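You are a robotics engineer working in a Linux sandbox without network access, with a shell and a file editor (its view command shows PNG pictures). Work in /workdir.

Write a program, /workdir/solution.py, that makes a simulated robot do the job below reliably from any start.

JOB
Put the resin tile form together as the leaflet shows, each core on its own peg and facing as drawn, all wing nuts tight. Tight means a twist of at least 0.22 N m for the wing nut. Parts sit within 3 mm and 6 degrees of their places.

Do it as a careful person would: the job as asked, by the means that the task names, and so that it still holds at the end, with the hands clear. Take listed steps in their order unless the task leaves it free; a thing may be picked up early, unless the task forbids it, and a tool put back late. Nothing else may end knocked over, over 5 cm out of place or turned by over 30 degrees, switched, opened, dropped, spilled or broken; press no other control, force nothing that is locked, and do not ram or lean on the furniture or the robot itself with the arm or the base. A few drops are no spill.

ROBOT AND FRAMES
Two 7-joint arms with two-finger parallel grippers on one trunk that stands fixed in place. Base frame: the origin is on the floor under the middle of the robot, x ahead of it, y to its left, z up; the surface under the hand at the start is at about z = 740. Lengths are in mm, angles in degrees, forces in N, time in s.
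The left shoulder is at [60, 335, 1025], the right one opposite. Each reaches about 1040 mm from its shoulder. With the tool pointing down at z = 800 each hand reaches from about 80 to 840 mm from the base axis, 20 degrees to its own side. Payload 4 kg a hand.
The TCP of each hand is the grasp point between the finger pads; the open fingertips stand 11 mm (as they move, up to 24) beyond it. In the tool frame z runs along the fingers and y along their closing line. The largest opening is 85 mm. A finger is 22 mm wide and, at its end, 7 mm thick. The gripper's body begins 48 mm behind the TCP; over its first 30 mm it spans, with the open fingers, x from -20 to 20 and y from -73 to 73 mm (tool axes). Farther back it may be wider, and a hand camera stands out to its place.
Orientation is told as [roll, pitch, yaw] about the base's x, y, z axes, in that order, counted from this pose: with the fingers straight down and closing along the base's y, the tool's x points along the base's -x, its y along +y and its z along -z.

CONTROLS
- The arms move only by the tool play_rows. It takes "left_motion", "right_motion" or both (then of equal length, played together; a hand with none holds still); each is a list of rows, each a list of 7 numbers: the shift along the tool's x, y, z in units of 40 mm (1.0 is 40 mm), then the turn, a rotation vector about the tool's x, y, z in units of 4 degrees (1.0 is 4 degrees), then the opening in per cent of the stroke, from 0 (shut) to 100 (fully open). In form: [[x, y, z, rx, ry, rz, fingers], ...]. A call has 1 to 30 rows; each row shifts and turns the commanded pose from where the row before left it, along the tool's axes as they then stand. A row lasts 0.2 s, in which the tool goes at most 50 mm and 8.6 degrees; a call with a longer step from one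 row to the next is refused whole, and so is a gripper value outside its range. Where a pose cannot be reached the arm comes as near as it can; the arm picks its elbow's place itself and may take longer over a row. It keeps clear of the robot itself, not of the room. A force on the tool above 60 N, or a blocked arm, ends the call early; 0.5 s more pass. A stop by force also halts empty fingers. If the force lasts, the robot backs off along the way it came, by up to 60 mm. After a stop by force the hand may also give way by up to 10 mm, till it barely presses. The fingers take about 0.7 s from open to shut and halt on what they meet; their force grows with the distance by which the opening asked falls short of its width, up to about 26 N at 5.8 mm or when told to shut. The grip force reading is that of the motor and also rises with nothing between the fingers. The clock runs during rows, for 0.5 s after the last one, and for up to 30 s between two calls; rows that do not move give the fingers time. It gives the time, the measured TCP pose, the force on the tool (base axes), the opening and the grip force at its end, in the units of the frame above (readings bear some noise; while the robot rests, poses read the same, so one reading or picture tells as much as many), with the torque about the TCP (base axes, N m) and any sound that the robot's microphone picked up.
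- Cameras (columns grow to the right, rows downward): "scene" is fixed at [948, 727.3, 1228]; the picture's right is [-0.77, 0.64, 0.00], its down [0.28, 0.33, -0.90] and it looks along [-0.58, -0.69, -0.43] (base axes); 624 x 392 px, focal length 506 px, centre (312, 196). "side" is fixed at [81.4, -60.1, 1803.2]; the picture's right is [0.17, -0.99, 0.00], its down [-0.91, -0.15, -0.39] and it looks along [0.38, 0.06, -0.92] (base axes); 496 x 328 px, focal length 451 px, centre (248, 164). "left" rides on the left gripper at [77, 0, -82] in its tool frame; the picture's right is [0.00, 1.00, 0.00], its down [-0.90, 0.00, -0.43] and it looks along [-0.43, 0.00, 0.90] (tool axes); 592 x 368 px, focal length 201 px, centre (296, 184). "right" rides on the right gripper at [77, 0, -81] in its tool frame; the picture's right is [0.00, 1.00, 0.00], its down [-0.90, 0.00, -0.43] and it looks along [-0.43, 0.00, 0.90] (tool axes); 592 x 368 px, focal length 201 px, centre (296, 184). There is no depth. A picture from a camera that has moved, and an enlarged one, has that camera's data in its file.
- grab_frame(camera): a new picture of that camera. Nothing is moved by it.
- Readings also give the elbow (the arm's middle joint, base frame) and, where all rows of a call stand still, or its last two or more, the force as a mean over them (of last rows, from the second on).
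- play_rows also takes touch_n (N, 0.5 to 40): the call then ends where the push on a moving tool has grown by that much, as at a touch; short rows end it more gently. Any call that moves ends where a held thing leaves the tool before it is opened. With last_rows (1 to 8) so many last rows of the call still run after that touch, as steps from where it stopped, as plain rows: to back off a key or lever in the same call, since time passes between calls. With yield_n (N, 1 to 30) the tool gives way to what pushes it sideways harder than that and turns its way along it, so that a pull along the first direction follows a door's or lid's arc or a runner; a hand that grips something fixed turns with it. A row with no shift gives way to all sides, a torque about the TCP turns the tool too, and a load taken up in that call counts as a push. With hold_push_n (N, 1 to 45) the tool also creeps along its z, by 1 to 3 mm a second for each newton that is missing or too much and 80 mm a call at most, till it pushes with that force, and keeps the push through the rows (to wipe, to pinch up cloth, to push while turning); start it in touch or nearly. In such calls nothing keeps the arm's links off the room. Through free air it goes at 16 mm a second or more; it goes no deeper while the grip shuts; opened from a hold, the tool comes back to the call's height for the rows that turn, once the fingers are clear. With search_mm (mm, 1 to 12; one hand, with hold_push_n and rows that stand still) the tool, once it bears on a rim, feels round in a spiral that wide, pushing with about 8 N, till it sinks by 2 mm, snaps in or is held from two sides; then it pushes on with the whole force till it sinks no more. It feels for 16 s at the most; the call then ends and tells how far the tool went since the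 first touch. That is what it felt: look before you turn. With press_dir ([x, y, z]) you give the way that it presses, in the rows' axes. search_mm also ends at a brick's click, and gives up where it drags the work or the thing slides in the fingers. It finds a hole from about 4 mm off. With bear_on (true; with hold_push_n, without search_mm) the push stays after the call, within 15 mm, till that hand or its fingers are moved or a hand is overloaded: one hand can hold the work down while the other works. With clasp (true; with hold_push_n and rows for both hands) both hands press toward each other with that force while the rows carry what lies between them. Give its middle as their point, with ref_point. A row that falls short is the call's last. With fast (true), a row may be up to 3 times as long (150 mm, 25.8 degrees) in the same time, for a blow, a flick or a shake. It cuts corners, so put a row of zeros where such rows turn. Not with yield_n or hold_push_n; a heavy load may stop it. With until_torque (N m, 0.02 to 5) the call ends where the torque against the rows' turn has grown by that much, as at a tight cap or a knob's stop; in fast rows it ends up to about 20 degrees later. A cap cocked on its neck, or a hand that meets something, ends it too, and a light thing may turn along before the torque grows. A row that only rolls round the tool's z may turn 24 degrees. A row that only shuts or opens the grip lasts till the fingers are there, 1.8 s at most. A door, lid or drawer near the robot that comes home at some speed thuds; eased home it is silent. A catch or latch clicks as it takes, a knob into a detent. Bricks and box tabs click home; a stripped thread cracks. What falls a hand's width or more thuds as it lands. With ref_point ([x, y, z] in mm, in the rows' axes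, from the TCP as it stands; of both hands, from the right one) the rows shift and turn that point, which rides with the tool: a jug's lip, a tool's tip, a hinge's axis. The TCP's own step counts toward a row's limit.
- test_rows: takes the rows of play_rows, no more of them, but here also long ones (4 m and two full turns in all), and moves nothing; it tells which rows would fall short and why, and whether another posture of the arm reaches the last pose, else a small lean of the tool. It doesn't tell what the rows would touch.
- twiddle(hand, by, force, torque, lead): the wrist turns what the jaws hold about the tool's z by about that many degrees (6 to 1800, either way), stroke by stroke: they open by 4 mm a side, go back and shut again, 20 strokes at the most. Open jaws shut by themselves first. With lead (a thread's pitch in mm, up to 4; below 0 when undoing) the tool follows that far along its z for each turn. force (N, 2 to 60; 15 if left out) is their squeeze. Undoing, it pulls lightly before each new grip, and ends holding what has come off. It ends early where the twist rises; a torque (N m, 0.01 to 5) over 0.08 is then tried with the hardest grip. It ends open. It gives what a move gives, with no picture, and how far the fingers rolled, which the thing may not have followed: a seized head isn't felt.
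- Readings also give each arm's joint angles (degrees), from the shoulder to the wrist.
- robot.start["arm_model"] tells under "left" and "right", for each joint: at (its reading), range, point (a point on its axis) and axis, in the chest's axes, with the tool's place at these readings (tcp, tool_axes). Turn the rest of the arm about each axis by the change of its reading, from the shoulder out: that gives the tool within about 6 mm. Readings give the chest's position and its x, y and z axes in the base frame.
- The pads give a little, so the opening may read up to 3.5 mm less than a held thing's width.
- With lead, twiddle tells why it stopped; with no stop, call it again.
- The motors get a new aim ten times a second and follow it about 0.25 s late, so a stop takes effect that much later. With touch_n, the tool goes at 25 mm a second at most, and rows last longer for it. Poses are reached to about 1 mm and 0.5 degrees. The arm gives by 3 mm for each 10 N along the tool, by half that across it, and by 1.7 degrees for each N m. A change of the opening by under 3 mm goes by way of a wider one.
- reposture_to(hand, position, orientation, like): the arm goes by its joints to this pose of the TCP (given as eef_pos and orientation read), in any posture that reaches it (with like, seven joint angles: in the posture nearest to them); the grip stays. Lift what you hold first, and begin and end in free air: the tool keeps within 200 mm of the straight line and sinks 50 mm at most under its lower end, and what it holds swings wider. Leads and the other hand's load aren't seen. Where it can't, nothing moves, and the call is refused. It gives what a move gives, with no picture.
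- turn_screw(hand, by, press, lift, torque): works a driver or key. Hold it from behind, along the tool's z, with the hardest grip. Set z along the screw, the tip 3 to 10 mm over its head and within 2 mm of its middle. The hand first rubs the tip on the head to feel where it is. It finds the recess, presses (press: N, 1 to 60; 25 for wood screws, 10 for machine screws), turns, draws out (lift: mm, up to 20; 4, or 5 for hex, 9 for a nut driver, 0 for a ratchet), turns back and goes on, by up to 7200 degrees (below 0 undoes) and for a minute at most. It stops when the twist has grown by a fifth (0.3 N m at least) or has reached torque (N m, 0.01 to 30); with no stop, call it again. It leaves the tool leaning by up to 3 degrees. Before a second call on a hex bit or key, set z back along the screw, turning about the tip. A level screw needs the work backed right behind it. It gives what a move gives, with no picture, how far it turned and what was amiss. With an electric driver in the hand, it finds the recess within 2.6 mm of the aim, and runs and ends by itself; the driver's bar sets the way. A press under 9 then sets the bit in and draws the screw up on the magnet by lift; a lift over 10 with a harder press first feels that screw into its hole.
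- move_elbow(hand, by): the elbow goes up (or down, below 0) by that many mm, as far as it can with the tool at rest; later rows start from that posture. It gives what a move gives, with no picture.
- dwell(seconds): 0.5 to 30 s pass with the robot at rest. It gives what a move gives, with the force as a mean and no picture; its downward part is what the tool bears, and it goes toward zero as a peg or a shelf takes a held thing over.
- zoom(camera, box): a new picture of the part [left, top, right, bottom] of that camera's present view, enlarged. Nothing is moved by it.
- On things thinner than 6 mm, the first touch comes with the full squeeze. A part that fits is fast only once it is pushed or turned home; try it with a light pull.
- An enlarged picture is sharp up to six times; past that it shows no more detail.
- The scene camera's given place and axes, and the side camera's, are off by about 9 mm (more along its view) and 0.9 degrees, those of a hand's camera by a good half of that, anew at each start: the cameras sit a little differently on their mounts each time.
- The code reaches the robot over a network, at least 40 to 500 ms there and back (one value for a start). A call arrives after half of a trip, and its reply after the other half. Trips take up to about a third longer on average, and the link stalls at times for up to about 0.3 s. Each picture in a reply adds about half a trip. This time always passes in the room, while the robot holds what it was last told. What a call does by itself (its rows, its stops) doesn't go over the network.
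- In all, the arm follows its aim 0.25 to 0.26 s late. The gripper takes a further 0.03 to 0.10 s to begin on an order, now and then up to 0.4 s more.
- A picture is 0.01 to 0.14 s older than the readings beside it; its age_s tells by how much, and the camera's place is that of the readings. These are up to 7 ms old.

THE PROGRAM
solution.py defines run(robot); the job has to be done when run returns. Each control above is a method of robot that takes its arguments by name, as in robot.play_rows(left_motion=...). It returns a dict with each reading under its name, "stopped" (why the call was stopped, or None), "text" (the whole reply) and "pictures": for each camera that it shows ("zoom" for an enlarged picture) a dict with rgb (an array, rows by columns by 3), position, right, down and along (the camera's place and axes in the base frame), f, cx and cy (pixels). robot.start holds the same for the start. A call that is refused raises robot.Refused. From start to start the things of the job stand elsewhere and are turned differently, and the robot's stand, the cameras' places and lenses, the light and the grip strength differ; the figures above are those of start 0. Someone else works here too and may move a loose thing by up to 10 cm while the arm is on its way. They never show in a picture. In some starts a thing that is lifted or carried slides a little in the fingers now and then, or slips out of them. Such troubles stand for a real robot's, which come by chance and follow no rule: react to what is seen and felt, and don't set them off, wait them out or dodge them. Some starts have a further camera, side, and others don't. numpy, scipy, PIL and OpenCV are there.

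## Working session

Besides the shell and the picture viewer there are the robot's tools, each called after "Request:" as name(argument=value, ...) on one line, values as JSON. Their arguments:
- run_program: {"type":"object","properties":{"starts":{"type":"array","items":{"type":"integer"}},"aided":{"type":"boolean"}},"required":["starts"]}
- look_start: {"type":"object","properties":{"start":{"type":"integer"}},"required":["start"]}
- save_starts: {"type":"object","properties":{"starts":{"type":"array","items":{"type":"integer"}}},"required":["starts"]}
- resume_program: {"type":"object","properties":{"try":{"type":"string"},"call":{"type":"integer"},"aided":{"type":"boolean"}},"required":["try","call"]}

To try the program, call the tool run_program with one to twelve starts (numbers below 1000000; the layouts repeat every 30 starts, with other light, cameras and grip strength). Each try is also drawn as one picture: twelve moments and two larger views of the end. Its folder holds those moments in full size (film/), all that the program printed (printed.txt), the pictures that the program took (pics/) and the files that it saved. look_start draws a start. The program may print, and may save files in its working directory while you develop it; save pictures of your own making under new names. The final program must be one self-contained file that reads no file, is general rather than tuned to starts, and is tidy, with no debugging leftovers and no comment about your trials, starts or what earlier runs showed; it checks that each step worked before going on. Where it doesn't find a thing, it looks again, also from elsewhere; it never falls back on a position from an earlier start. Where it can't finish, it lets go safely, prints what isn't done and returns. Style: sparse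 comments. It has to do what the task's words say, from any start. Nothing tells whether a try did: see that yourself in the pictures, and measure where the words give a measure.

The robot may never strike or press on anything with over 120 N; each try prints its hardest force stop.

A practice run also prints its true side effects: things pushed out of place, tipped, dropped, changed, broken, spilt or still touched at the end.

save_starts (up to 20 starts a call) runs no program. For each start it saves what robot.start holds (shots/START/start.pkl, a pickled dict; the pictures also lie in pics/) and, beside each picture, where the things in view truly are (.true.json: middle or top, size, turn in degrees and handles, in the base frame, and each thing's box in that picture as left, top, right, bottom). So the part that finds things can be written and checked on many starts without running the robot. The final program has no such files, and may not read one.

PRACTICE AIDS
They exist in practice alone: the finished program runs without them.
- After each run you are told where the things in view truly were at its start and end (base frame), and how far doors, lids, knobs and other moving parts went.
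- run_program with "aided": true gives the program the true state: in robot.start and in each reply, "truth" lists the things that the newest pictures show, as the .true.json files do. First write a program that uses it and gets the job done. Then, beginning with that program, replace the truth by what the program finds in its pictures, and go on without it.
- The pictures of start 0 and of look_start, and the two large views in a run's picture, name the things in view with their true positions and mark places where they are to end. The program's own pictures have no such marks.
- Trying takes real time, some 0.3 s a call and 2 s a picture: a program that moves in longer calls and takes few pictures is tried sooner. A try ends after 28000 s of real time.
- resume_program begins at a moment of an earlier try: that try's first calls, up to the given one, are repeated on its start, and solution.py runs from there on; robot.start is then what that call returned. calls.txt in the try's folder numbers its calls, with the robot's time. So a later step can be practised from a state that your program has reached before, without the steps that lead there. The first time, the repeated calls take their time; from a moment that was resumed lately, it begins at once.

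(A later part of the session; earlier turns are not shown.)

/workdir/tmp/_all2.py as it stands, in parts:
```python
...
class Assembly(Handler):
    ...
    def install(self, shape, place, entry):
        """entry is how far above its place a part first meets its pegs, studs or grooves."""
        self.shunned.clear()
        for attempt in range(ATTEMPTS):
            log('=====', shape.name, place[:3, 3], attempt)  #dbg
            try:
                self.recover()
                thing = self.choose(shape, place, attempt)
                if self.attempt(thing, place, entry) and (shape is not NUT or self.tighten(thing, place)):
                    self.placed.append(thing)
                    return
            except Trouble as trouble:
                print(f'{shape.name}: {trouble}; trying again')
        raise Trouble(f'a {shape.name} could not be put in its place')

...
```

Request:
run_program(starts=[5,6,7,9,10,11,13,15,19,21,27,28], aided=true)

```text
start 5: the program ran to its end; ended at 3284 s after 2099 calls; force stops 0; side effects: none; picture: runs/016_start5/film.png
truly, at the start (base frame, mm): floor liner middle [642.0, 265.0, 766.0], turned 0.0 degrees; grooved wall middle [642.0, 145.0, 772.0], turned 0.0 degrees; clamp bar middle [517.0, 48.0, 760.0], turned -24.0 degrees; grooved wall middle [642.0, 197.0, 772.0], turned 0.0 degrees; clamp bar middle [681.0, 379.0, 756.0], turned 111.0 degrees; divider middle [737.0, -255.0, 768.0], turned -90.0 degrees; divider middle [737.0, -297.0, 768.0], turned -90.0 degrees; divider middle [737.0, -339.0, 768.0], turned -90.0 degrees; divider middle [737.0, -381.0, 768.0], turned -90.0 degrees; divider middle [737.0, -423.0, 768.0], turned -90.0 degrees; red triangle core middle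 [768.0, -213.0, 775.0], turned 57.0 degrees; green round core middle [506.0, -38.0, 775.0], turned 75.0 degrees; yellow diamond core middle [499.0, -509.0, 760.0], turned -82.0 degrees; blue cross core middle [800.0, -136.0, 775.0], turned -21.0 degrees; wing nut middle [813.0, -411.0, 752.0], turned 27.0 degrees; wing nut middle [572.0, -254.0, 764.0], turned -73.0 degrees
truly, at the end (base frame, mm): floor liner middle [662.0, -50.0, 774.0], turned 90.0 degrees; grooved wall middle [699.0, -51.0, 787.0], turned 90.0 degrees; clamp bar middle [663.0, 67.0, 809.0], turned 90.0 degrees; grooved wall middle [626.0, -50.0, 787.0], turned -90.0 degrees; clamp bar middle [662.0, -166.0, 809.0], turned 90.0 degrees; divider middle [665.0, 50.0, 791.0], turned -91.0 degrees; divider middle [664.0, 0.0, 791.0], turned -91.0 degrees; divider middle [663.0, -50.0, 791.0], turned -91.0 degrees; divider middle [663.0, -100.0, 791.0], turned -91.0 degrees; divider middle [664.0, -151.0, 791.0], turned -91.0 degrees; red triangle core middle [663.0, 23.0, 798.0], turned -90.0 degrees; green round core middle [663.0, -25.0, 798.0], turned 90.0 degrees; yellow diamond core middle [663.0, -74.0, 798.0], turned 89.0 degrees; blue cross core middle [663.0, -124.0, 798.0], turned 90.0 degrees; wing nut middle [813.0, -411.0, 752.0], turned 27.0 degrees; wing nut middle [699.0, 67.0, 823.0], turned 42.0 degrees
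Stopped: a wing nut could not be put in its place
While clearing the hands: the right hand finds no way
Not done: 3 x wing nut.

start 6: the program ran to its end; ended at 2347 s after 1483 calls; force stops 0; side effects: none; picture: runs/016_start6/film.png
truly, at the start (base frame, mm): floor liner middle [492.0, 265.0, 766.0], turned 0.0 degrees; grooved wall middle [492.0, 145.0, 772.0], turned 0.0 degrees; clamp bar middle [664.0, 246.0, 757.0], turned -138.0 degrees; grooved wall middle [383.0, -82.0, 772.0], turned 100.0 degrees; clamp bar middle [586.0, 426.0, 745.0], turned -115.0 degrees; divider middle [587.0, -255.0, 768.0], turned -90.0 degrees; divider middle [587.0, -297.0, 768.0], turned -90.0 degrees; divider middle [587.0, -339.0, 768.0], turned -90.0 degrees; divider middle [587.0, -381.0, 768.0], turned -90.0 degrees; divider middle [587.0, -423.0, 768.0], turned -90.0 degrees; red triangle core middle [685.0, -436.0, 760.0], turned 68.0 degrees; green round core middle [360.0, -259.0, 775.0], turned 145.0 degrees; yellow diamond core middle [568.0, -521.0, 760.0], turned 28.0 degrees; blue cross core middle [516.0, -433.0, 775.0], turned -66.0 degrees; wing nut middle [355.0, -530.0, 749.0], turned 131.0 degrees; wing nut middle [372.0, -329.0, 764.0], turned -166.0 degrees
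truly, at the end (base frame, mm): floor liner middle [511.0, -51.0, 774.0], turned -90.0 degrees; grooved wall middle [475.0, -51.0, 787.0], turned -90.0 degrees; clamp bar middle [512.0, 66.0, 809.0], turned -90.0 degrees; grooved wall middle [548.0, -51.0, 787.0], turned 90.0 degrees; clamp bar middle [510.0, -167.0, 809.0], turned 90.0 degrees; divider middle [511.0, 49.0, 791.0], turned 91.0 degrees; divider middle [511.0, -1.0, 791.0], turned 91.0 degrees; divider middle [512.0, -51.0, 791.0], turned -89.0 degrees; divider middle [511.0, -101.0, 791.0], turned 91.0 degrees; divider middle [511.0, -151.0, 791.0], turned -89.0 degrees; red triangle core middle [511.0, 21.0, 798.0], turned -90.0 degrees; green round core middle [511.0, -25.0, 798.0], turned -179.0 degrees; yellow diamond core middle [511.0, -75.0, 798.0], turned -180.0 degrees; blue cross core middle [511.0, -126.0, 798.0], turned -90.0 degrees; wing nut middle [475.0, -167.0, 823.0], turned 175.0 degrees; wing nut middle [476.0, 67.0, 823.0], turned -130.0 degrees
The form is put together and the wing nuts are tight.

start 7: the program ran to its end; ended at 4666 s after 1685 calls; force stops 0; side effects: none; picture: runs/016_start7/film.png
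truly, at the start (base frame, mm): floor liner middle [492.0, 315.0, 766.0], turned 0.0 degrees; grooved wall middle [540.0, 182.0, 772.0], turned -5.0 degrees; clamp bar middle [676.0, 318.0, 753.0], turned -20.0 degrees; grooved wall middle [556.0, 453.0, 757.0], turned 167.0 degrees; clamp bar middle [342.0, 313.0, 760.0], turned -178.0 degrees; divider middle [587.0, -205.0, 768.0], turned -90.0 degrees; divider middle [587.0, -247.0, 768.0], turned -90.0 degrees; divider middle [587.0, -289.0, 768.0], turned -90.0 degrees; divider middle [587.0, -331.0, 768.0], turned -90.0 degrees; divider middle [587.0, -373.0, 768.0], turned -90.0 degrees; red triangle core middle [417.0, -454.0, 760.0], turned -119.0 degrees; green round core middle [668.0, 25.0, 760.0], turned -160.0 degrees; yellow diamond core middle [354.0, -433.0, 760.0], turned 39.0 degrees; blue cross core middle [440.0, -239.0, 775.0], turned -32.0 degrees; wing nut middle [516.0, -258.0, 764.0], turned -3.0 degrees; wing nut middle [635.0, -154.0, 764.0], turned -170.0 degrees
truly, at the end (base frame, mm): floor liner middle [510.0, -1.0, 774.0], turned -90.0 degrees; grooved wall middle [548.0, -2.0, 787.0], turned 90.0 degrees; clamp bar middle [511.0, 116.0, 809.0], turned 90.0 degrees; grooved wall middle [474.0, -2.0, 787.0], turned -90.0 degrees; clamp bar middle [512.0, -119.0, 809.0], turned 90.0 degrees; divider middle [511.0, 98.0, 791.0], turned 89.0 degrees; divider middle [511.0, 48.0, 791.0], turned 90.0 degrees; divider middle [510.0, -2.0, 791.0], turned 90.0 degrees; divider middle [511.0, -102.0, 791.0], turned -90.0 degrees; divider middle [511.0, -52.0, 791.0], turned 90.0 degrees; red triangle core middle [510.0, 70.0, 798.0], turned -90.0 degrees; green round core middle [510.0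, 23.0, 798.0], turned -178.0 degrees; yellow diamond core middle [510.0, -27.0, 798.0], turned -90.0 degrees; blue cross core middle [511.0, -77.0, 798.0], turned 90.0 degrees; wing nut middle [475.0, 116.0, 823.0], turned 161.0 degrees; wing nut middle [547.0, 116.0, 823.0], turned -126.0 degrees
The form is put together and the wing nuts are tight.

start 9: the simulator could not run this start; take another

start 10: the program ran to its end; ended at 5489 s after 2225 calls; force stops 0; side effects: none; picture: runs/016_start10/film.png
truly, at the start (base frame, mm): floor liner middle [492.0, 365.0, 766.0], turned 0.0 degrees; grooved wall middle [338.0, -7.0, 772.0], turned -77.0 degrees; clamp bar middle [511.0, 489.0, 756.0], turned -146.0 degrees; grooved wall middle [664.0, 123.0, 757.0], turned -92.0 degrees; clamp bar middle [678.0, 360.0, 755.0], turned -70.0 degrees; divider middle [587.0, -155.0, 768.0], turned -90.0 degrees; divider middle [587.0, -197.0, 768.0], turned -90.0 degrees; divider middle [587.0, -239.0, 768.0], turned -90.0 degrees; divider middle [587.0, -281.0, 768.0], turned -90.0 degrees; divider middle [587.0, -323.0, 768.0], turned -90.0 degrees; red triangle core middle [449.0, -352.0, 775.0], turned 9.0 degrees; green round core middle [519.0, -400.0, 760.0], turned 144.0 degrees; yellow diamond core middle [356.0, -233.0, 775.0], turned 33.0 degrees; blue cross core middle [694.0, -250.0, 754.0], turned 179.0 degrees; wing nut middle [677.0, -91.0, 746.0], turned 80.0 degrees; wing nut middle [339.0, -278.0, 764.0], turned -163.0 degrees
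truly, at the end (base frame, mm): floor liner middle [511.0, 51.0, 774.0], turned -90.0 degrees; grooved wall middle [474.0, 52.0, 787.0], turned -90.0 degrees; clamp bar middle [510.0, -66.0, 809.0], turned -90.0 degrees; grooved wall middle [548.0, 51.0, 787.0], turned 90.0 degrees; clamp bar middle [511.0, 168.0, 809.0], turned -90.0 degrees; divider middle [510.0, 151.0, 791.0], turned -91.0 degrees; divider middle [510.0, 101.0, 791.0], turned -91.0 degrees; divider middle [512.0, 51.0, 791.0], turned -91.0 degrees; divider middle [510.0, 1.0, 791.0], turned -90.0 degrees; divider middle [509.0, -48.0, 791.0], turned -91.0 degrees; red triangle core middle [511.0, 123.0, 798.0], turned -90.0 degrees; green round core middle [511.0, 76.0, 798.0], turned 179.0 degrees; yellow diamond core middle [511.0, 26.0, 798.0], turned -90.0 degrees; blue cross core middle [511.0, -24.0, 798.0], turned 0.0 degrees; wing nut middle [547.0, 168.0, 823.0], turned -108.0 degrees; wing nut middle [475.0, 168.0, 823.0], turned 175.0 degrees
Stopped: a wing nut could not be put in its place
Not done: 1 x wing nut.

start 11: the program did not end by itself; ended at 858 s after 512 calls; force stops 0; side effects: none; picture: runs/016_start11/film.png
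truly, at the start (base frame, mm): floor liner middle [592.0, 265.0, 766.0], turned 0.0 degrees; grooved wall middle [499.0, -16.0, 772.0], turned -87.0 degrees; clamp bar middle [639.0, 396.0, 755.0], turned 179.0 degrees; grooved wall middle [777.0, 95.0, 748.0], turned -92.0 degrees; clamp bar middle [506.0, 416.0, 745.0], turned 135.0 degrees; divider middle [687.0, -255.0, 768.0], turned -90.0 degrees; divider middle [687.0, -297.0, 768.0], turned -90.0 degrees; divider middle [687.0, -339.0, 768.0], turned -90.0 degrees; divider middle [687.0, -381.0, 768.0], turned -90.0 degrees; divider middle [687.0, -423.0, 768.0], turned -90.0 degrees; red triangle core middle [491.0, -194.0, 775.0], turned 45.0 degrees; green round core middle [561.0, -342.0, 775.0], turned 81.0 degrees; yellow diamond core middle [726.0, -501.0, 751.0], turned 178.0 degrees; blue cross core middle [790.0, -153.0, 755.0], turned 110.0 degrees; wing nut middle [647.0, -515.0, 749.0], turned -128.0 degrees; wing nut middle [764.0, -303.0, 749.0], turned 53.0 degrees
truly, at the end (base frame, mm): floor liner middle [613.0, -50.0, 774.0], turned -90.0 degrees; grooved wall middle [649.0, -51.0, 787.0], turned 90.0 degrees; clamp bar middle [639.0, 396.0, 755.0], turned 179.0 degrees; grooved wall middle [577.0, -51.0, 787.0], turned 91.0 degrees; clamp bar middle [506.0, 416.0, 745.0], turned 135.0 degrees; divider middle [612.0, 49.0, 791.0], turned -89.0 degrees; divider middle [687.0, -297.0, 768.0], turned -90.0 degrees; divider middle [614.0, -1.0, 791.0], turned -89.0 degrees; divider middle [614.0, -51.0, 791.0], turned -89.0 degrees; divider middle [615.0, -101.0, 791.0], turned -89.0 degrees; red triangle core middle [491.0, -194.0, 775.0], turned 45.0 degrees; green round core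 middle [561.0, -342.0, 775.0], turned 81.0 degrees; yellow diamond core middle [726.0, -501.0, 751.0], turned 178.0 degrees; blue cross core middle [790.0, -153.0, 755.0], turned 110.0 degrees; wing nut middle [647.0, -515.0, 749.0], turned -128.0 degrees; wing nut middle [764.0, -303.0, 749.0], turned 53.0 degrees

start 13: the program ran to its end; ended at 2525 s after 1149 calls; force stops 0; side effects: none; picture: runs/016_start13/film.png
truly, at the start (base frame, mm): floor liner middle [492.0, 265.0, 766.0], turned 0.0 degrees; grooved wall middle [492.0, 145.0, 772.0], turned 0.0 degrees; clamp bar middle [439.0, 374.0, 759.0], turned -23.0 degrees; grooved wall middle [492.0, 197.0, 772.0], turned 0.0 degrees; clamp bar middle [612.0, 354.0, 760.0], turned 51.0 degrees; divider middle [587.0, -255.0, 768.0], turned -90.0 degrees; divider middle [587.0, -297.0, 768.0], turned -90.0 degrees; divider middle [587.0, -339.0, 768.0], turned -90.0 degrees; divider middle [587.0, -381.0, 768.0], turned -90.0 degrees; divider middle [587.0, -423.0, 768.0], turned -90.0 degrees; red triangle core middle [537.0, -505.0, 760.0], turned 174.0 degrees; green round core middle [379.0, 7.0, 775.0], turned -77.0 degrees; yellow diamond core middle [407.0, -156.0, 775.0], turned -52.0 degrees; blue cross core middle [424.0, 10.0, 775.0], turned -5.0 degrees; wing nut middle [317.0, -153.0, 751.0], turned -9.0 degrees; wing nut middle [475.0, -337.0, 764.0], turned 109.0 degrees
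truly, at the end (base frame, mm): floor liner middle [513.0, -49.0, 774.0], turned -90.0 degrees; grooved wall middle [549.0, -48.0, 787.0], turned 90.0 degrees; clamp bar middle [513.0, -166.0, 809.0], turned 90.0 degrees; grooved wall middle [476.0, -49.0, 787.0], turned -90.0 degrees; clamp bar middle [513.0, 69.0, 809.0], turned 90.0 degrees; divider middle [513.0, 51.0, 791.0], turned 90.0 degrees; divider middle [512.0, 1.0, 791.0], turned -90.0 degrees; divider middle [514.0, -49.0, 791.0], turned 90.0 degrees; divider middle [514.0, -98.0, 791.0], turned -90.0 degrees; divider middle [513.0, -148.0, 791.0], turned 90.0 degrees; red triangle core middle [514.0, 23.0, 798.0], turned -89.0 degrees; green round core middle [514.0, -25.0, 798.0], turned -178.0 degrees; yellow diamond core middle [514.0, -74.0, 798.0], turned -180.0 degrees; blue cross core middle [514.0, -124.0, 798.0], turned 0.0 degrees; wing nut middle [478.0, -166.0, 823.0], turned 37.0 degrees; wing nut middle [550.0, -166.0, 823.0], turned 136.0 degrees
The form is put together and the wing nuts are tight.

start 15: the simulator could not run this start; take another

start 19: the program ran to its end; ended at 6265 s after 2920 calls; force stops 0; side effects: none; picture: runs/016_start19/film.png
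truly, at the start (base frame, mm): floor liner middle [492.0, 415.0, 766.0], turned 0.0 degrees; grooved wall middle [492.0, 295.0, 772.0], turned 0.0 degrees; clamp bar middle [370.0, 552.0, 753.0], turned 59.0 degrees; grooved wall middle [512.0, 328.0, 772.0], turned 179.0 degrees; clamp bar middle [612.0, 533.0, 756.0], turned -119.0 degrees; divider middle [587.0, -105.0, 768.0], turned -90.0 degrees; divider middle [587.0, -147.0, 768.0], turned -90.0 degrees; divider middle [587.0, -189.0, 768.0], turned -90.0 degrees; divider middle [587.0, -231.0, 768.0], turned -90.0 degrees; divider middle [587.0, -273.0, 768.0], turned -90.0 degrees; red triangle core middle [690.0, -310.0, 752.0], turned -179.0 degrees; green round core middle [313.0, 111.0, 760.0], turned -26.0 degrees; yellow diamond core middle [369.0, -187.0, 775.0], turned 42.0 degrees; blue cross core middle [349.0, -43.0, 775.0], turned -148.0 degrees; wing nut middle [414.0, 169.0, 764.0], turned -36.0 degrees; wing nut middle [380.0, -370.0, 749.0], turned -16.0 degrees
truly, at the end (base frame, mm): floor liner middle [511.0, 98.0, 774.0], turned -90.0 degrees; grooved wall middle [548.0, 97.0, 787.0], turned 90.0 degrees; clamp bar middle [510.0, -19.0, 809.0], turned -91.0 degrees; grooved wall middle [475.0, 98.0, 787.0], turned -90.0 degrees; clamp bar middle [513.0, 216.0, 809.0], turned -91.0 degrees; divider middle [512.0, 198.0, 791.0], turned 89.0 degrees; divider middle [511.0, 148.0, 791.0], turned -91.0 degrees; divider middle [511.0, 98.0, 791.0], turned -91.0 degrees; divider middle [510.0, 48.0, 791.0], turned -91.0 degrees; divider middle [511.0, -3.0, 791.0], turned -90.0 degrees; red triangle core middle [512.0, 170.0, 798.0], turned -91.0 degrees; green round core middle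 [511.0, 123.0, 798.0], turned -89.0 degrees; yellow diamond core middle [511.0, 73.0, 798.0], turned -91.0 degrees; blue cross core middle [510.0, 23.0, 798.0], turned -91.0 degrees; wing nut middle [548.0, 215.0, 823.0], turned -66.0 degrees; wing nut middle [547.0, -19.0, 823.0], turned 25.0 degrees
Stopped: a wing nut could not be put in its place
Not done: 1 x wing nut.

start 21: the program ran to its end; ended at 2309 s after 1152 calls; force stops 0; side effects: none; picture: runs/016_start21/film.png
truly, at the start (base frame, mm): floor liner middle [492.0, 365.0, 766.0], turned 0.0 degrees; grooved wall middle [492.0, 245.0, 772.0], turned 0.0 degrees; clamp bar middle [599.0, 306.0, 760.0], turned 91.0 degrees; grooved wall middle [371.0, 20.0, 772.0], turned -111.0 degrees; clamp bar middle [471.0, 531.0, 745.0], turned 60.0 degrees; divider middle [587.0, -155.0, 768.0], turned -90.0 degrees; divider middle [587.0, -197.0, 768.0], turned -90.0 degrees; divider middle [587.0, -239.0, 768.0], turned -90.0 degrees; divider middle [587.0, -281.0, 768.0], turned -90.0 degrees; divider middle [587.0, -323.0, 768.0], turned -90.0 degrees; red triangle core middle [399.0, -250.0, 775.0], turned -27.0 degrees; green round core middle [631.0, 52.0, 775.0], turned 21.0 degrees; yellow diamond core middle [333.0, -204.0, 775.0], turned -153.0 degrees; blue cross core middle [624.0, -421.0, 754.0], turned -97.0 degrees; wing nut middle [357.0, -155.0, 764.0], turned 154.0 degrees; wing nut middle [444.0, -171.0, 764.0], turned 57.0 degrees
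truly, at the end (base frame, mm): floor liner middle [511.0, 51.0, 774.0], turned -90.0 degrees; grooved wall middle [474.0, 52.0, 787.0], turned -90.0 degrees; clamp bar middle [511.0, 168.0, 809.0], turned 89.0 degrees; grooved wall middle [547.0, 50.0, 787.0], turned 90.0 degrees; clamp bar middle [510.0, -65.0, 809.0], turned 90.0 degrees; divider middle [511.0, 151.0, 791.0], turned 89.0 degrees; divider middle [511.0, 101.0, 791.0], turned 89.0 degrees; divider middle [510.0, 51.0, 791.0], turned -91.0 degrees; divider middle [509.0, 1.0, 791.0], turned 89.0 degrees; divider middle [509.0, -49.0, 791.0], turned -91.0 degrees; red triangle core middle [511.0, 124.0, 798.0], turned -90.0 degrees; green round core middle [511.0, 76.0, 798.0], turned 91.0 degrees; yellow diamond core middle [511.0, 26.0, 798.0], turned 89.0 degrees; blue cross core middle [510.0, -25.0, 798.0], turned 90.0 degrees; wing nut middle [476.0, 168.0, 823.0], turned 141.0 degrees; wing nut middle [548.0, 168.0, 823.0], turned 123.0 degrees
The form is put together and the wing nuts are tight.

start 27: the program ran to its end; ended at 2226 s after 1120 calls; force stops 0; side effects: none; picture: runs/016_start27/film.png
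truly, at the start (base frame, mm): floor liner middle [492.0, 265.0, 766.0], turned 0.0 degrees; grooved wall middle [492.0, 145.0, 772.0], turned 0.0 degrees; clamp bar middle [499.0, 397.0, 745.0], turned 90.0 degrees; grooved wall middle [351.0, -31.0, 772.0], turned -102.0 degrees; clamp bar middle [660.0, 218.0, 757.0], turned -22.0 degrees; divider middle [587.0, -255.0, 768.0], turned -90.0 degrees; divider middle [587.0, -297.0, 768.0], turned -90.0 degrees; divider middle [587.0, -339.0, 768.0], turned -90.0 degrees; divider middle [587.0, -381.0, 768.0], turned -90.0 degrees; divider middle [587.0, -423.0, 768.0], turned -90.0 degrees; red triangle core middle [698.0, -164.0, 748.0], turned 79.0 degrees; green round core middle [601.0, -28.0, 775.0], turned -79.0 degrees; yellow diamond core middle [479.0, -515.0, 760.0], turned -56.0 degrees; blue cross core middle [565.0, -461.0, 775.0], turned 96.0 degrees; wing nut middle [625.0, -201.0, 764.0], turned -91.0 degrees; wing nut middle [439.0, -392.0, 764.0], turned 119.0 degrees
truly, at the end (base frame, mm): floor liner middle [511.0, -50.0, 774.0], turned -90.0 degrees; grooved wall middle [474.0, -49.0, 787.0], turned -90.0 degrees; clamp bar middle [511.0, -167.0, 809.0], turned -90.0 degrees; grooved wall middle [547.0, -49.0, 787.0], turned 90.0 degrees; clamp bar middle [512.0, 67.0, 809.0], turned -90.0 degrees; divider middle [510.0, 50.0, 791.0], turned 90.0 degrees; divider middle [510.0, 0.0, 791.0], turned 90.0 degrees; divider middle [510.0, -50.0, 791.0], turned -90.0 degrees; divider middle [510.0, -100.0, 791.0], turned 90.0 degrees; divider middle [511.0, -149.0, 791.0], turned -89.0 degrees; red triangle core middle [511.0, 22.0, 798.0], turned -90.0 degrees; green round core middle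 [511.0, -25.0, 798.0], turned -89.0 degrees; yellow diamond core middle [510.0, -75.0, 798.0], turned 90.0 degrees; blue cross core middle [511.0, -125.0, 798.0], turned -89.0 degrees; wing nut middle [547.0, 67.0, 823.0], turned -21.0 degrees; wing nut middle [547.0, -167.0, 823.0], turned 173.0 degrees
The form is put together and the wing nuts are tight.

start 28: the simulator could not run this start; take another
```

```bash
cd /workdir; ls runs | grep 016; for s in 5 6 7 10 11 13 19 21 27; do echo "== $s $(tail -1 runs/016_start$s/log.txt | cut -c1-150)"; grep -E "PRINT|Traceback|Error" runs/016_start$s/log.txt | sed -E 's/^([0-9]+) PRINT /\1 /; s/stopped in row [0-9]+ \((left|right) hand\): //; s/; the commanded pose.*//; s/; trying again//; s/the held thing left the tool/SLIP/' | tr '\n' '|' | cut -c1-1500; echo; done; ls runs/016_start11; cat runs/016_start11/printed.txt | tail -5; ls runs/016_start9 2>&1 | head
```

```text
016_start10
016_start11
016_start13
016_start15
016_start19
016_start21
016_start27
016_start28
016_start5
016_start6
016_start7
016_start9
== 5 2023 END real 11674.29 calls 2099 cpu 401.63 {'play_rows': 3027, 'test_rows': 6498, 'zoom': 665}
193 liner: SLIP|2023 wing nut: the right hand finds no way|2023 wing nut: a wing nut is not where it was|2023 wing nut: the right hand finds no way|2023 wing nut: a wing nut is not where it was|2023 wing nut: a wing nut is not where it was|2023 wing nut: the right hand finds no way|2023 wing nut: the right hand finds no way|2023 wing nut: the right hand finds no way|2023 wing nut: the right hand finds no way|2023 wing nut: the right hand finds no way|2023 wing nut: the right hand finds no way|2023 wing nut: the right hand finds no way|2023 wing nut: the right hand finds no way|2023 wing nut: the right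 hand finds no way|2023 wing nut: the right hand finds no way|2023 wing nut: the right hand finds no way|2023 wing nut: the right hand finds no way|2023 wing nut: the right hand finds no way|2023 wing nut: the right hand finds no way|2023 Stopped: a wing nut could not be put in its place|2023 While clearing the hands: the right hand finds no way|2023 Not done: 3 x wing nut.|

== 6 2347 END real 6777.03 calls 1483 cpu 415.08 {'play_rows': 3588, 'test_rows': 718, 'zoom': 411}
499 divider: the right hand finds no way|598 divider: the right hand finds no way|839 red core: the right hand finds no way|1270 wing nut: the right hand finds no way|1604 wing nut: the right hand finds no way|2347 The form is put together and the wing nuts are tight.|

== 7 4665 END real 10397.10 calls 1685 cpu 488.35 {'play_rows': 6698, 'test_rows': 1029, 'zoom': 1065}
3682 wing nut: the fingers did not close on it|3734 wing nut: the fingers did not close on it|3771 wing nut: the fingers did not close on it|3809 wing nut: the fingers did not close on it|3854 wing nut: the fingers did not close on it|3898 wing nut: the fingers did not close on it|4665 The form is put together and the wing nuts are tight.|

== 10 5489 END real 11351.22 calls 2225 cpu 682.66 {'play_rows': 6266, 'test_rows': 1785, 'zoom': 1381}
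381 divider: SLIP|518 divider: SLIP|1024 yellow core: SLIP|2295 wing nut: SLIP|2321 wing nut: a wing nut is not where it was|3147 wing nut: it is nowhere to be seen|3287 wing nut: it is nowhere to be seen|3525 wing nut: a wing nut is not where it was|3909 wing nut: a wing nut is not where it was|4045 wing nut: it is nowhere to be seen|4327 wing nut: a wing nut is not where it was|4515 wing nut: a wing nut is not where it was|4753 wing nut: a wing nut is not where it was|4980 wing nut: a wing nut is not where it was|5244 wing nut: a wing nut is not where it was|5480 wing nut: a wing nut is not where it was|5480 Stopped: a wing nut could not be put in its place|5489 Not done: 1 x wing nut.|

== 11 857     elbow [341.00 -463.00 1309.00] [-24.00 48.00 3.00 34.00 -2.00 99.00 -64.00] [31.00 101.00 74.00]
195 liner: SLIP|233 liner: SLIP|421 wall: the fingers did not close on it|613 divider: a divider is not where it was|

== 13 2525 END real 7028.06 calls 1149 cpu 433.36 {'play_rows': 3969, 'test_rows': 464, 'zoom': 477}
1342 clamp bar: it seems to have been moved|2525 The form is put together and the wing nuts are tight.|

== 19 6265 END real 13607.57 calls 2920 cpu 888.53 {'play_rows': 7279, 'test_rows': 2114, 'zoom': 1613}
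182 liner: SLIP|1277 yellow core: SLIP|1318 yellow core: SLIP|1385 yellow core: the arm was blocked (upper arm on something outside)|1623 clamp bar: it seems to have been moved|2244 wing nut: there is no place to put it down|2321 wing nut: the fingers did not close on it|2895 wing nut: SLIP|3423 wing nut: a wing nut is not where it was|4144 wing nut: a wing nut is not where it was|4302 wing nut: a wing nut is not where it was|4417 wing nut: it is nowhere to be seen|4600 wing nut: a wing nut is not where it was|4829 wing nut: a wing nut is not where it was|4978 wing nut: a wing nut is not where it was|5191 wing nut: a wing nut is not where it was|5388 wing nut: a wing nut is not where it was|5557 wing nut: a wing nut is not where it was|5667 wing nut: it is nowhere to be seen|5829 wing nut: a wing nut is not where it was|5946 wing nut: it is nowhere to be seen|6115 wing nut: a wing nut is not where it was|6254 wing nut: a wing nut is not where it was|6254 Stopped: a wing nut could not be put in its place|6265 Not done: 1 x wing nut.|

== 21 2309 END real 6377.02 calls 1152 cpu 384.10 {'play_rows': 3706, 'test_rows': 442, 'zoom': 381}
2309 The form is put together and the wing nuts are tight.|

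== 27 2226 END real 6463.78 calls 1120 cpu 425.27 {'play_rows': 3504, 'test_rows': 419, 'zoom': 416}
638 red core: there is no place to put it down|639 red core: there is no place to put it down|1186 clamp bar: it seems to have been moved|2226 The form is put together and the wing nuts are tight.|

calls.txt
d001.jpg
d001.pkl
d002.jpg
d002.pkl
d004.jpg
d004.pkl
d005.jpg
d005.pkl
d006.jpg
d006.pkl
d007.jpg
d007.pkl
d008.jpg
d008.pkl
d009.jpg
d009.pkl
d010.jpg
d010.pkl
d011.jpg
d011.pkl
d012.jpg
d012.pkl
d013.jpg
d013.pkl
d014.jpg
d014.pkl
d015.jpg
d015.pkl
d016.jpg
d016.pkl
d017.jpg
d017.pkl
d018.jpg
d018.pkl
d019.jpg
d019.pkl
d020.jpg
d020.pkl
d021.jpg
d021.pkl
d022.jpg
d022.pkl
d023.jpg
d023.pkl
d024.jpg
d024.pkl
d025.jpg
d025.pkl
d026.jpg
d026.pkl
d027.jpg
d027.pkl
d028.jpg
d028.pkl
d029.jpg
d029.pkl
d030.jpg
d030.pkl
d031.jpg
d031.pkl
d032.jpg
d032.pkl
d033.jpg
d033.pkl
d034.jpg
d034.pkl
d035.jpg
d035.pkl
d036.jpg
d036.pkl
d037.jpg
d037.pkl
d038.jpg
d038.pkl
d039.jpg
d039.pkl
d040.jpg
d040.pkl
d041.jpg
d041.pkl
d042.jpg
d042.pkl
d043.jpg
d043.pkl
d044.jpg
d044.pkl
d045.jpg
d045.pkl
d046.jpg
d046.pkl
d047.jpg
d047.pkl
d048.jpg
d048.pkl
d049.jpg
d049.pkl
d050.jpg
d050.pkl
d051.jpg
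d051.pkl
film
film.png
log.txt
pics
printed.txt
scan003.pkl
scan052.pkl
solution.py
d001.jpg
d001.pkl
d002.jpg
d002.pkl
d004.jpg
d004.pkl
d005.jpg
d005.pkl
d006.jpg
d006.pkl
```

```bash
cd /workdir; dmesg 2>/dev/null | grep -iE "oom|killed" | tail -5 | cut -c1-200; grep -A4 -E "^20:(0|1)[0-9]" tmp/mon.txt | sed -n '1,12p' | cut -c1-150; pgrep -af mon | head -3; for s in 9 15 28 11; do echo "== $s: $(ls runs/016_start$s | wc -l) files"; tail -2 runs/016_start$s/log.txt | cut -c1-160; cat runs/016_start$s/printed.txt | tail -3;  done; df -h /workdir | tail -1; du -sh runs; nproc; free -m
```

```text
20:01:25
Mem:            3987        3170         580          13         463         816
%CPU   RSS CMD
--
20:03:25
Mem:            3987        3002         781          13         430         984
%CPU   RSS CMD
--
32396 [kdamond.0]
== 9: 167 files
1327 searched [-0.8 -0.1 6.8]^[0.3 -0.1]-89.9 F[0.5 -1.2 0.8]T[0.05 -0.07 -0.01] stopped in row 3 (left hand): it sank and bears again, or is held from two side
1360 thread [-0.1 0.2 6.5]^[0.1 -0.4]-179.9 F[-1.7 1.0 3.2]T[0.03 0.04 0.04] None
== 15: 141 files
1041 gripped 10.40 10 [-0.0 -2.5 -2.1]^[0.5 -0.2]0.2 F[2.6 0.6 2.5]T[0.07 -0.04 -0.13]
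1044   travel left [454.9 -82.4 901.3]v[7 -39]100 5
== 28: 167 files
1438   travel right [659.0 -303.8 972.5]v[19 5]-90 5
1530     elbow [388.00 -506.00 1218.00] [-26.00 64.00 -73.00 46.00 40.00 95.00 70.00] [59.00 90.00 -86.00]
== 11: 109 files
854   travel right [622.8 -588.6 1049.0]v[0 -0]90 5
857     elbow [341.00 -463.00 1309.00] [-24.00 48.00 3.00 34.00 -2.00 99.00 -64.00] [31.00 101.00 74.00]
/dev/vda        252G  4.7G   77G   6% /
3.2G	runs
2
               total        used        free      shared  buff/cache   available
Mem:            3987         389        3115          13         750        3597
Swap:              0           0           0
```

```bash
cd /workdir; wc -l src/*.py; cat tmp/lg.sh; free -m; nproc
```

```text
    92 src/a_head.py
   240 src/b_shapes.py
   214 src/c_arm.py
   364 src/d_vision.py
   273 src/e_planner.py
   304 src/f_bench.py
   200 src/g_hands.py
   229 src/h_job.py
    74 src/z_debug.py
  1990 total
#!/bin/bash
# usage: lg.sh run_dir from to [width]
awk -v a=$2 -v b=$3 '$1>=a && $1<=b' runs/$1/log.txt | grep -vE "elbow|resync|   travel|candidate|settle|  unreach| slow |stroke [0-9]|force on the tool changed|torque grew" | cut -c1-${4:-170}
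               total        used        free      shared  buff/cache   available
Mem:            3987         379        3319          13         556        3607
Swap:              0           0           0
2
```

```bash
cd /workdir; cat src/a_head.py src/b_shapes.py
```

```text
"""Assembles the resin tile form: liner, walls, dividers, cores, clamp bars, wing nuts.

Poses are 4x4 matrices, lengths mm, angles degrees. The form's frame lies in the middle of the
base plate's top, x towards its back, y along its length.
"""
import collections
import functools
import itertools

import cv2
import numpy as np
from scipy import ndimage
from scipy.optimize import least_squares
from scipy.spatial import ConvexHull
from scipy.spatial.transform import Rotation

X, Y, Z = np.eye(3)
ORIGIN = np.zeros(3)
DOWN = np.diag([-1.0, 1.0, -1.0])
inverse = np.linalg.inv


class Trouble(Exception):
    """A step did not work out; it may be tried again."""


# ---------------------------------------------------------------- geometry

def unit(v):
    v = np.asarray(v, float)
    return v / np.maximum(np.linalg.norm(v, axis=-1, keepdims=True), 1e-9)


def turn(vector):
    vector = np.array(vector, float)
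    return Rotation.from_rotvec(vector.reshape(-1, 3), degrees=True).as_matrix().reshape(*vector.shape, 3)


def turn_vector(R):
    return Rotation.from_matrix(R).as_rotvec(degrees=True)


def pose(p=(0, 0, 0), R=np.eye(3)):
    T = np.zeros((*np.broadcast_shapes(np.shape(p)[:-1], np.shape(R)[:-2]), 4, 4))
    T[..., :3, :3], T[..., :3, 3], T[..., 3, 3] = R, p, 1
    return T


def apply(T, points):
    return np.asarray(points, float) @ T[:3, :3].T + T[:3, 3]


def shifted(T, by):
    return pose(T[..., :3, 3] + by, T[..., :3, :3])


def angle(a, b):
    return np.degrees(np.arccos(np.clip((unit(a) * unit(b)).sum(-1), -1, 1)))


def apart(A, B):
    """The distance and the angle between poses."""
    cosine = ((A[..., :3, :3] * B[..., :3, :3]).sum((-1, -2)) - 1) / 2
    return np.linalg.norm(A[..., :3, 3] - B[..., :3, 3], axis=-1), np.degrees(np.arccos(np.clip(cosine, -1, 1)))


def wrap(degrees):
    return (degrees + 180) % 360 - 180


def heading(degrees):
    return np.array([np.cos(np.radians(degrees)), np.sin(np.radians(degrees)), 0.0])


def swing(a, b):
    """The rotation vector of the shortest turn from direction a to b."""
    return unit(np.cross(a, b)) * angle(a, b)[..., None]


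def lean_and_yaw(R):
    lean = swing(-Z, R[:, 2])
    level = turn(-lean) @ R @ DOWN
    return lean, np.degrees(np.arctan2(level[1, 0], level[0, 0]))


def tool_turn(lean, yaw):
    return turn(lean) @ turn(np.multiply.outer(yaw, Z)) @ DOWN


def box_corners(low, high):
    return np.array(list(itertools.product(*zip(low, high))), float)


# ---------------------------------------------------------------- shapes

def circle(radius, x=0.0, y=0.0, sides=24):
    return np.array([radius * heading(a)[:2] + [x, y] for a in np.arange(sides) * 360 / sides])


def rectangle(length, width, x=0.0, y=0.0):
    return np.array([[1, 1], [-1, 1], [-1, -1], [1, -1]]) * [length / 2, width / 2] + [x, y]


def lifted(outline, z):
    return np.column_stack([outline, np.full(len(outline), float(z))])


def spins(axis, count):
    return [turn(axis * 360 * k / count) for k in range(count)]


class Prism:
    """An outline, anticlockwise, drawn out along z, with holes or prints on its ends and a bevelled top."""

    def __init__(self, outline, low, high, top_marks=(), bottom_marks=(), bevel=0.0, worth=(0.5, 1, 1), frame=np.eye(4)):
        self.top, self.bottom, self.marks = lifted(outline, high), lifted(outline, low), (top_marks, bottom_marks)
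        self.bevel, self.worth, self.frame = bevel, np.array(worth), frame
        local = np.vstack([self.top, self.bottom])
        self.corners = apply(frame, local)
        self.planes = np.unique(ConvexHull(self.corners).equations.round(6), axis=0)
        self.box = frame @ pose((local.min(0) + local.max(0)) / 2)
        self.half = np.ptp(local, axis=0) / 2

    def depth(self, points):
        """How far the points lie outside its hull; below zero inside."""
        return (points @ self.planes[:, :3].T + self.planes[:, 3]).max(-1)

    def edges(self):
        """Two ends, two face normals, and what the edge counts with both faces, the first or the second in sight."""
        def rim(loop, first, second, worth):
            return zip(loop, np.roll(loop, -1, 0), *np.broadcast_arrays(first, second, worth, loop)[:3])

        def outward(loop):
            return unit(np.cross(np.roll(loop, -1, 0) - loop, Z))

        sides, shoulder = outward(self.top), self.top - self.bevel * Z
        before, sharp, smooth = np.roll(sides, 1, 0), self.worth, self.worth * [0, 1, 1]
        yield from rim(self.bottom, -Z, sides, sharp)
        if self.bevel:
            inset = self.bevel * (sides + before) / (1 + (sides * before).sum(1, keepdims=True))
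            yield from rim(self.top - inset, Z, unit(sides + Z), sharp)
            yield from rim(shoulder, unit(sides + Z), sides, smooth)
        else:
            yield from rim(self.top, Z, sides, sharp)
        for marks, end, cap in zip(self.marks, (self.top, self.bottom), (Z, -Z)):
            for mark in marks:
                loop = lifted(mark, end[0, 2])
                yield from rim(loop, cap, -outward(loop), (2, 2, 0))
        for a, b, first, second in zip(self.bottom, shoulder, before, sides):
            bulging = sharp if angle(first, second) > 35 and not self.bevel else smooth
            yield a, b, first, second, bulging if np.cross(first, second)[2] > 0 else (0.3, 0, 0)


Pinch = collections.namedtuple('Pinch', 'axis width middle half offsets penalty', defaults=((0,), 0))


class Shape:
    """prisms give the edges, solids the convex pieces, rests the ways it can lie (the right one first).

    A pinch is a pair of faces to hold it by; topples is the lean from which it still falls into a rest.
    keys counts the turns that look alike although the hidden square socket differs.
    """

    def __init__(self, name, prisms, solids=None, colour=None, symmetries=(np.eye(3),), rests=(np.eye(3),),
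                 pinches=(), topples=0, keys=1):
        self.name, self.prisms, self.solids, self.colour = name, prisms, solids or prisms, colour
        self.symmetries, self.rests = np.array(symmetries), np.array(rests)
        self.pinches, self.topples, self.keys = pinches, topples, keys
        corners = np.vstack([solid.corners for solid in self.solids])
        self.corners = corners[ConvexHull(corners).vertices]
        self.radius, self.bounds = np.linalg.norm(corners, axis=1).max(), np.array([corners.min(0), corners.max(0)])
        self.spacing = 1.2 + self.radius / 30
        body = self.solids[0].corners
        self.inside = 0.6 * body[::1 + len(body) // 17] + 0.4 * body.mean(0)

    def edges(self):
        """Samples of the edges: point, direction, two face normals, worth."""
        samples = []
        for prism in self.prisms:
            R = prism.frame[:3, :3]
            for a, b, first, second, worth in prism.edges():
                length = np.linalg.norm(b - a)
                count = int(length / self.spacing) + 1
                samples += [(apply(prism.frame, a + (b - a) * (k + 0.5) / count), R @ unit(b - a), R @ first,
                             R @ second, np.multiply(worth, length / count)) for k in range(count)]
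        edges = np.array(samples)
        for solid in self.solids if len(self.prisms) > 1 else ():
            edges = edges[solid.depth(edges[:, 0]) > -0.5]
        return edges

    def sketch(self):
        """Fewer samples that stand for all of them."""
        count = int(np.clip(2 * self.radius, 100, 200))
        worth = self.edges[:, 4].sum(1) * np.sqrt(1.001 - (self.edges[:, 2] * self.edges[:, 3]).sum(1))
        chosen = np.searchsorted(np.cumsum(worth), (np.arange(count) + 0.5) * worth.sum() / count)
        sketch = self.edges[chosen]
        sketch[:, 4] *= worth.sum() / count / worth[chosen, None]
        return sketch


class Thing:
    def __init__(self, shape, T, score=0.0, evidence=0.0):
        self.shape, self.T, self.score, self.evidence = shape, T, score, evidence
        self.views, self.tried, self.moves, self.misses = [], set(), 0, 0

    def adopt(self, found):
        """Takes over a measured pose, keeping track of which of its like sides is which."""
        twins = found.T @ pose(R=self.shape.symmetries)
        self.T, self.score = twins[apart(twins, self.T)[1].argmin()], found.score

    def offset(self, T):
        """How far it is from this pose, in distance and angle, like sides taken as the same."""
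        distances, angles = apart(T @ pose(R=self.shape.symmetries), self.T)
        return distances[0], 0.0 if self.shape is ROUND and angles.min() < 9 else angles.min()

    @property
    def toppled(self):
        return angle(self.shape.symmetries[:, 2], self.T[2, :3]).min() > 50

    @property
    def centre(self):
        return self.T[:3, 3]

    @property
    def corners(self):
        return apply(self.T, self.shape.corners)


def block(x, y, z):
    return Prism(rectangle(x[1] - x[0], y[1] - y[0], np.mean(x), np.mean(y)), *z)


FLIPS = [np.eye(3), turn(180 * X), turn(180 * Y), turn(180 * Z)]
PEGS = (75, 25, -25, -75)
GROOVES = (100, 50, 0, -50, -100)
STUDS = [(x, y) for y in (117, -117) for x in (36, -36)]
TABLE, MAT, TABLE_FRONT = -30, -15, -218
STUD_TOP, NUT_SEAT, THREAD = 57, 53, 1.0

stripes = [rectangle(8.4, 70.4, -52, y) for y in (75.1, -75.1)]
PLATE = Shape('base plate',
              [Prism(rectangle(119.4, 279.4), MAT, 0, stripes, worth=(0, 0.15, 0.15))]
              + [Prism(rectangle(7.8, 7.8, 0, y), 0, 18, bevel=1.15, worth=(3, 1, 1)) for y in PEGS]
              + [Prism(circle(2.8, x, y, 16), 0, STUD_TOP, bevel=0.7, worth=(4, 1, 1)) for x, y in STUDS],
              colour='grey')

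BOARD = Shape('board', [block((-180, 140), (-420, 420), (TABLE, MAT)), block((33, 117), (-387, -191), (MAT, -7)),
                        block((-126, 86), (288, 342), (MAT, -8))]
              + [block(x, (-105, 105), (MAT, -7)) for x in ((-71.5, -61.5), (61.5, 71.5))]
              + [block((-45, 45), y, (MAT, -7)) for y in ((-151.5, -141.5), (141.5, 151.5))])

TABLETOP = Shape('table', [block((-900, 900), (-1500, 1500), (TABLE - 200, TABLE))])

PLAN, PLAN_SCALE = np.array([133.8, -104.7, 0]), 0.434
prints = [rectangle(121, 51.8, *PLAN[:2])] + [rectangle(*size, 0, -11.7) for size in ((401, 88), (134, 263), (401, 263))]
LEAFLET = Shape('leaflet', [Prism(rectangle(420, 301.5), -4, 0, prints, worth=(1, 1, 0))], rests=[turn(60 * X)])

liner_holes = [rectangle(9.7, 9.7, x) for x in PEGS]
LINER = Shape('liner', [Prism(rectangle(212, 54), -3.7, 3.7, liner_holes, liner_holes)], colour='pink',
              symmetries=FLIPS, pinches=[Pinch(Y, 54, ORIGIN, (20, 0, 4), (0, 40))], topples=30)

wall_holes = [circle(3.6, x) for x in (117, -117)]
wall_outline = [(-129.9, 8), (-129.9, -8), (129.9, -8), (129.9, 8)] + [
    (x + dx, y) for x in GROOVES for dx, y in ((3.7, 8), (3.7, 3), (-3.7, 3), (-3.7, 8))]
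WALL = Shape('wall', [Prism(wall_outline, -16.6, 16.6, wall_holes, wall_holes)], colour='grey',
             symmetries=spins(Y, 2), rests=[np.eye(3), turn(90 * X), turn(-90 * X)], topples=12,
             pinches=[Pinch(Y, 16, ORIGIN, (20, 0, 17), (0, 25, -25, 50, -50, 75, -75)),
                      Pinch(Z, 34, ORIGIN, (20, 8, 0), (0, 40, -40, 80, -80))])

DIVIDER = Shape('divider', [Prism(rectangle(63.8, 5.9), -12.8, 12.8)], colour='grey', symmetries=FLIPS,
                rests=[np.eye(3), turn(90 * X)], topples=0,
                pinches=[Pinch(Y, 6, ORIGIN, (16, 0, 13), (0, 16)), Pinch(X, 64, ORIGIN, (0, 3, 13)),
                         Pinch(Z, 26, ORIGIN, (12, 3, 0), (0, 20))])

bar_holes = [circle(4.05, x) for x in (36, -36)]
bar_outline = [3 * heading(90 * k + a)[:2] + c for k, c in enumerate(rectangle(93.6, 15.6)) for a in (0, 30, 60, 90)]
BAR = Shape('clamp bar', [Prism(bar_outline, -4.85, 4.85, bar_holes, bar_holes)], symmetries=FLIPS,
            rests=[np.eye(3), turn(90 * X)], topples=50,
            pinches=[Pinch(Y, 22, ORIGIN, (13, 0, 5), (0, 18, -18, 35, -35)),
                     Pinch(Z, 10, ORIGIN, (13, 11, 0), (0, 35, -35))])

wing = [(5.8, 0.6), (6.9, -5.7), (15.1, -2), (16.6, 3.1), (16.8, 6.6), (15.6, 8.5), (12.1, 8.9), (8.6, 7.9)]
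NUT = Shape('wing nut',
            [Prism(circle(7.5), -9, -1, [], [circle(3.3)]),
             Prism(circle(5.5, sides=12), -2, 0, [circle(3.3)], worth=(0, 0.3, 0.3))]
            + [Prism(wing, -1.65, 1.65, frame=pose(R=R @ turn(90 * X))) for R in spins(Z, 2)],
            symmetries=spins(Z, 2), rests=[np.eye(3), turn(121 * X)], topples=36,
            pinches=[Pinch(Y, 15, -5 * Z, (0, 0, 4)), Pinch(X, 33.6, 5 * Z, (0, 1.5, 2.5))])


def core(colour, outline, sides, lies, pinches, solids=None):
    prisms = [Prism(outline, -19.8, 19.8, bottom_marks=[rectangle(9.2, 9.2)])]
    rests = [np.eye(3)] + [turn(90 * Y) @ turn(Z * a) for a in lies] + [turn(180 * X)]
    pinches = pinches + [Pinch(Z, 40, ORIGIN, (7, 7, 0))]
    return Shape(f'{colour} core', prisms, solids, colour, spins(Z, sides), rests, pinches, 8, sides // np.gcd(sides, 4))


triangle = [R[:2, :2] @ (14.65, y) for R in spins(Z, 3) for y in (-1.75, 1.75)]
cross = [R[:2, :2] @ p for R in spins(Z, 4) for p in ((13.8, -6.8), (13.8, 6.8), (6.8, 6.8))]
TRIANGLE = core('red', triangle, 3, [60, 180, 300],
                [Pinch(X, 23.5, 2.9 * X, (0, 1.7, 20)), Pinch(Y, 27.1, -5.8 * X, (0, 0, 20), penalty=2)])
ROUND = core('green', circle(13), 24, [0, 30, 60], [Pinch(Y, 26, ORIGIN, (0, 0, 20))])
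DIAMOND = core('yellow', circle(15.4, sides=4), 4, [45], [Pinch(heading(45), 22, ORIGIN, (8, 8, 20))],
               [Prism(rectangle(21.8, 21.8), -19.8, 19.8, frame=pose(R=turn(45 * Z)))])
CROSS = core('blue', cross, 4, [0, 45],
             [Pinch(Y, 27.6, ORIGIN, (6.8, 0, 20)), Pinch(heading(45), 29.1, ORIGIN, (0, 0, 20), penalty=1)],
             [Prism(rectangle(*size), -19.8, 19.8) for size in ((27.6, 13.6), (13.6, 27.6))])
CORES = [TRIANGLE, ROUND, DIAMOND, CROSS]


def fingertip(width):
    """How far the fingertips stand beyond the TCP at this opening."""
    return np.sqrt(57.15 ** 2 - (width / 2 - 5.2) ** 2) - 32.7


def gripper_boxes(width, gap=0.0):
    """Low and high corners in the tool frame, the four of the fingers first; gap opens each finger further."""
    tip, inner, outer = fingertip(width), width / 2, width / 2 + gap
    finger = np.array([[(-11, inner, tip - 38), (11, outer + 7.5, tip)],
                       [(-7.5, inner, tip - 46), (7.5, outer + 14.3, tip - 6.5)]])
    links = max(outer + 34, 68)
    return np.vstack([finger, np.sort(finger * [1, -1, 1], axis=1),
                      [[(-21, -links, -98), (21, links, fingertip(2 * outer) - 42)],
                       [(-56, -20, -123), (0, 20, -81)], [(60, -28, -120), (101, 28, -78)],
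                       [(-42, -46, -168), (81, 46, -100)], [(-49, -49, -360), (49, 49, -160)]]])


@functools.lru_cache
def fingers(width):
    return Shape('fingers', [block(*box.T) for box in gripper_boxes(width)[:4]])
```

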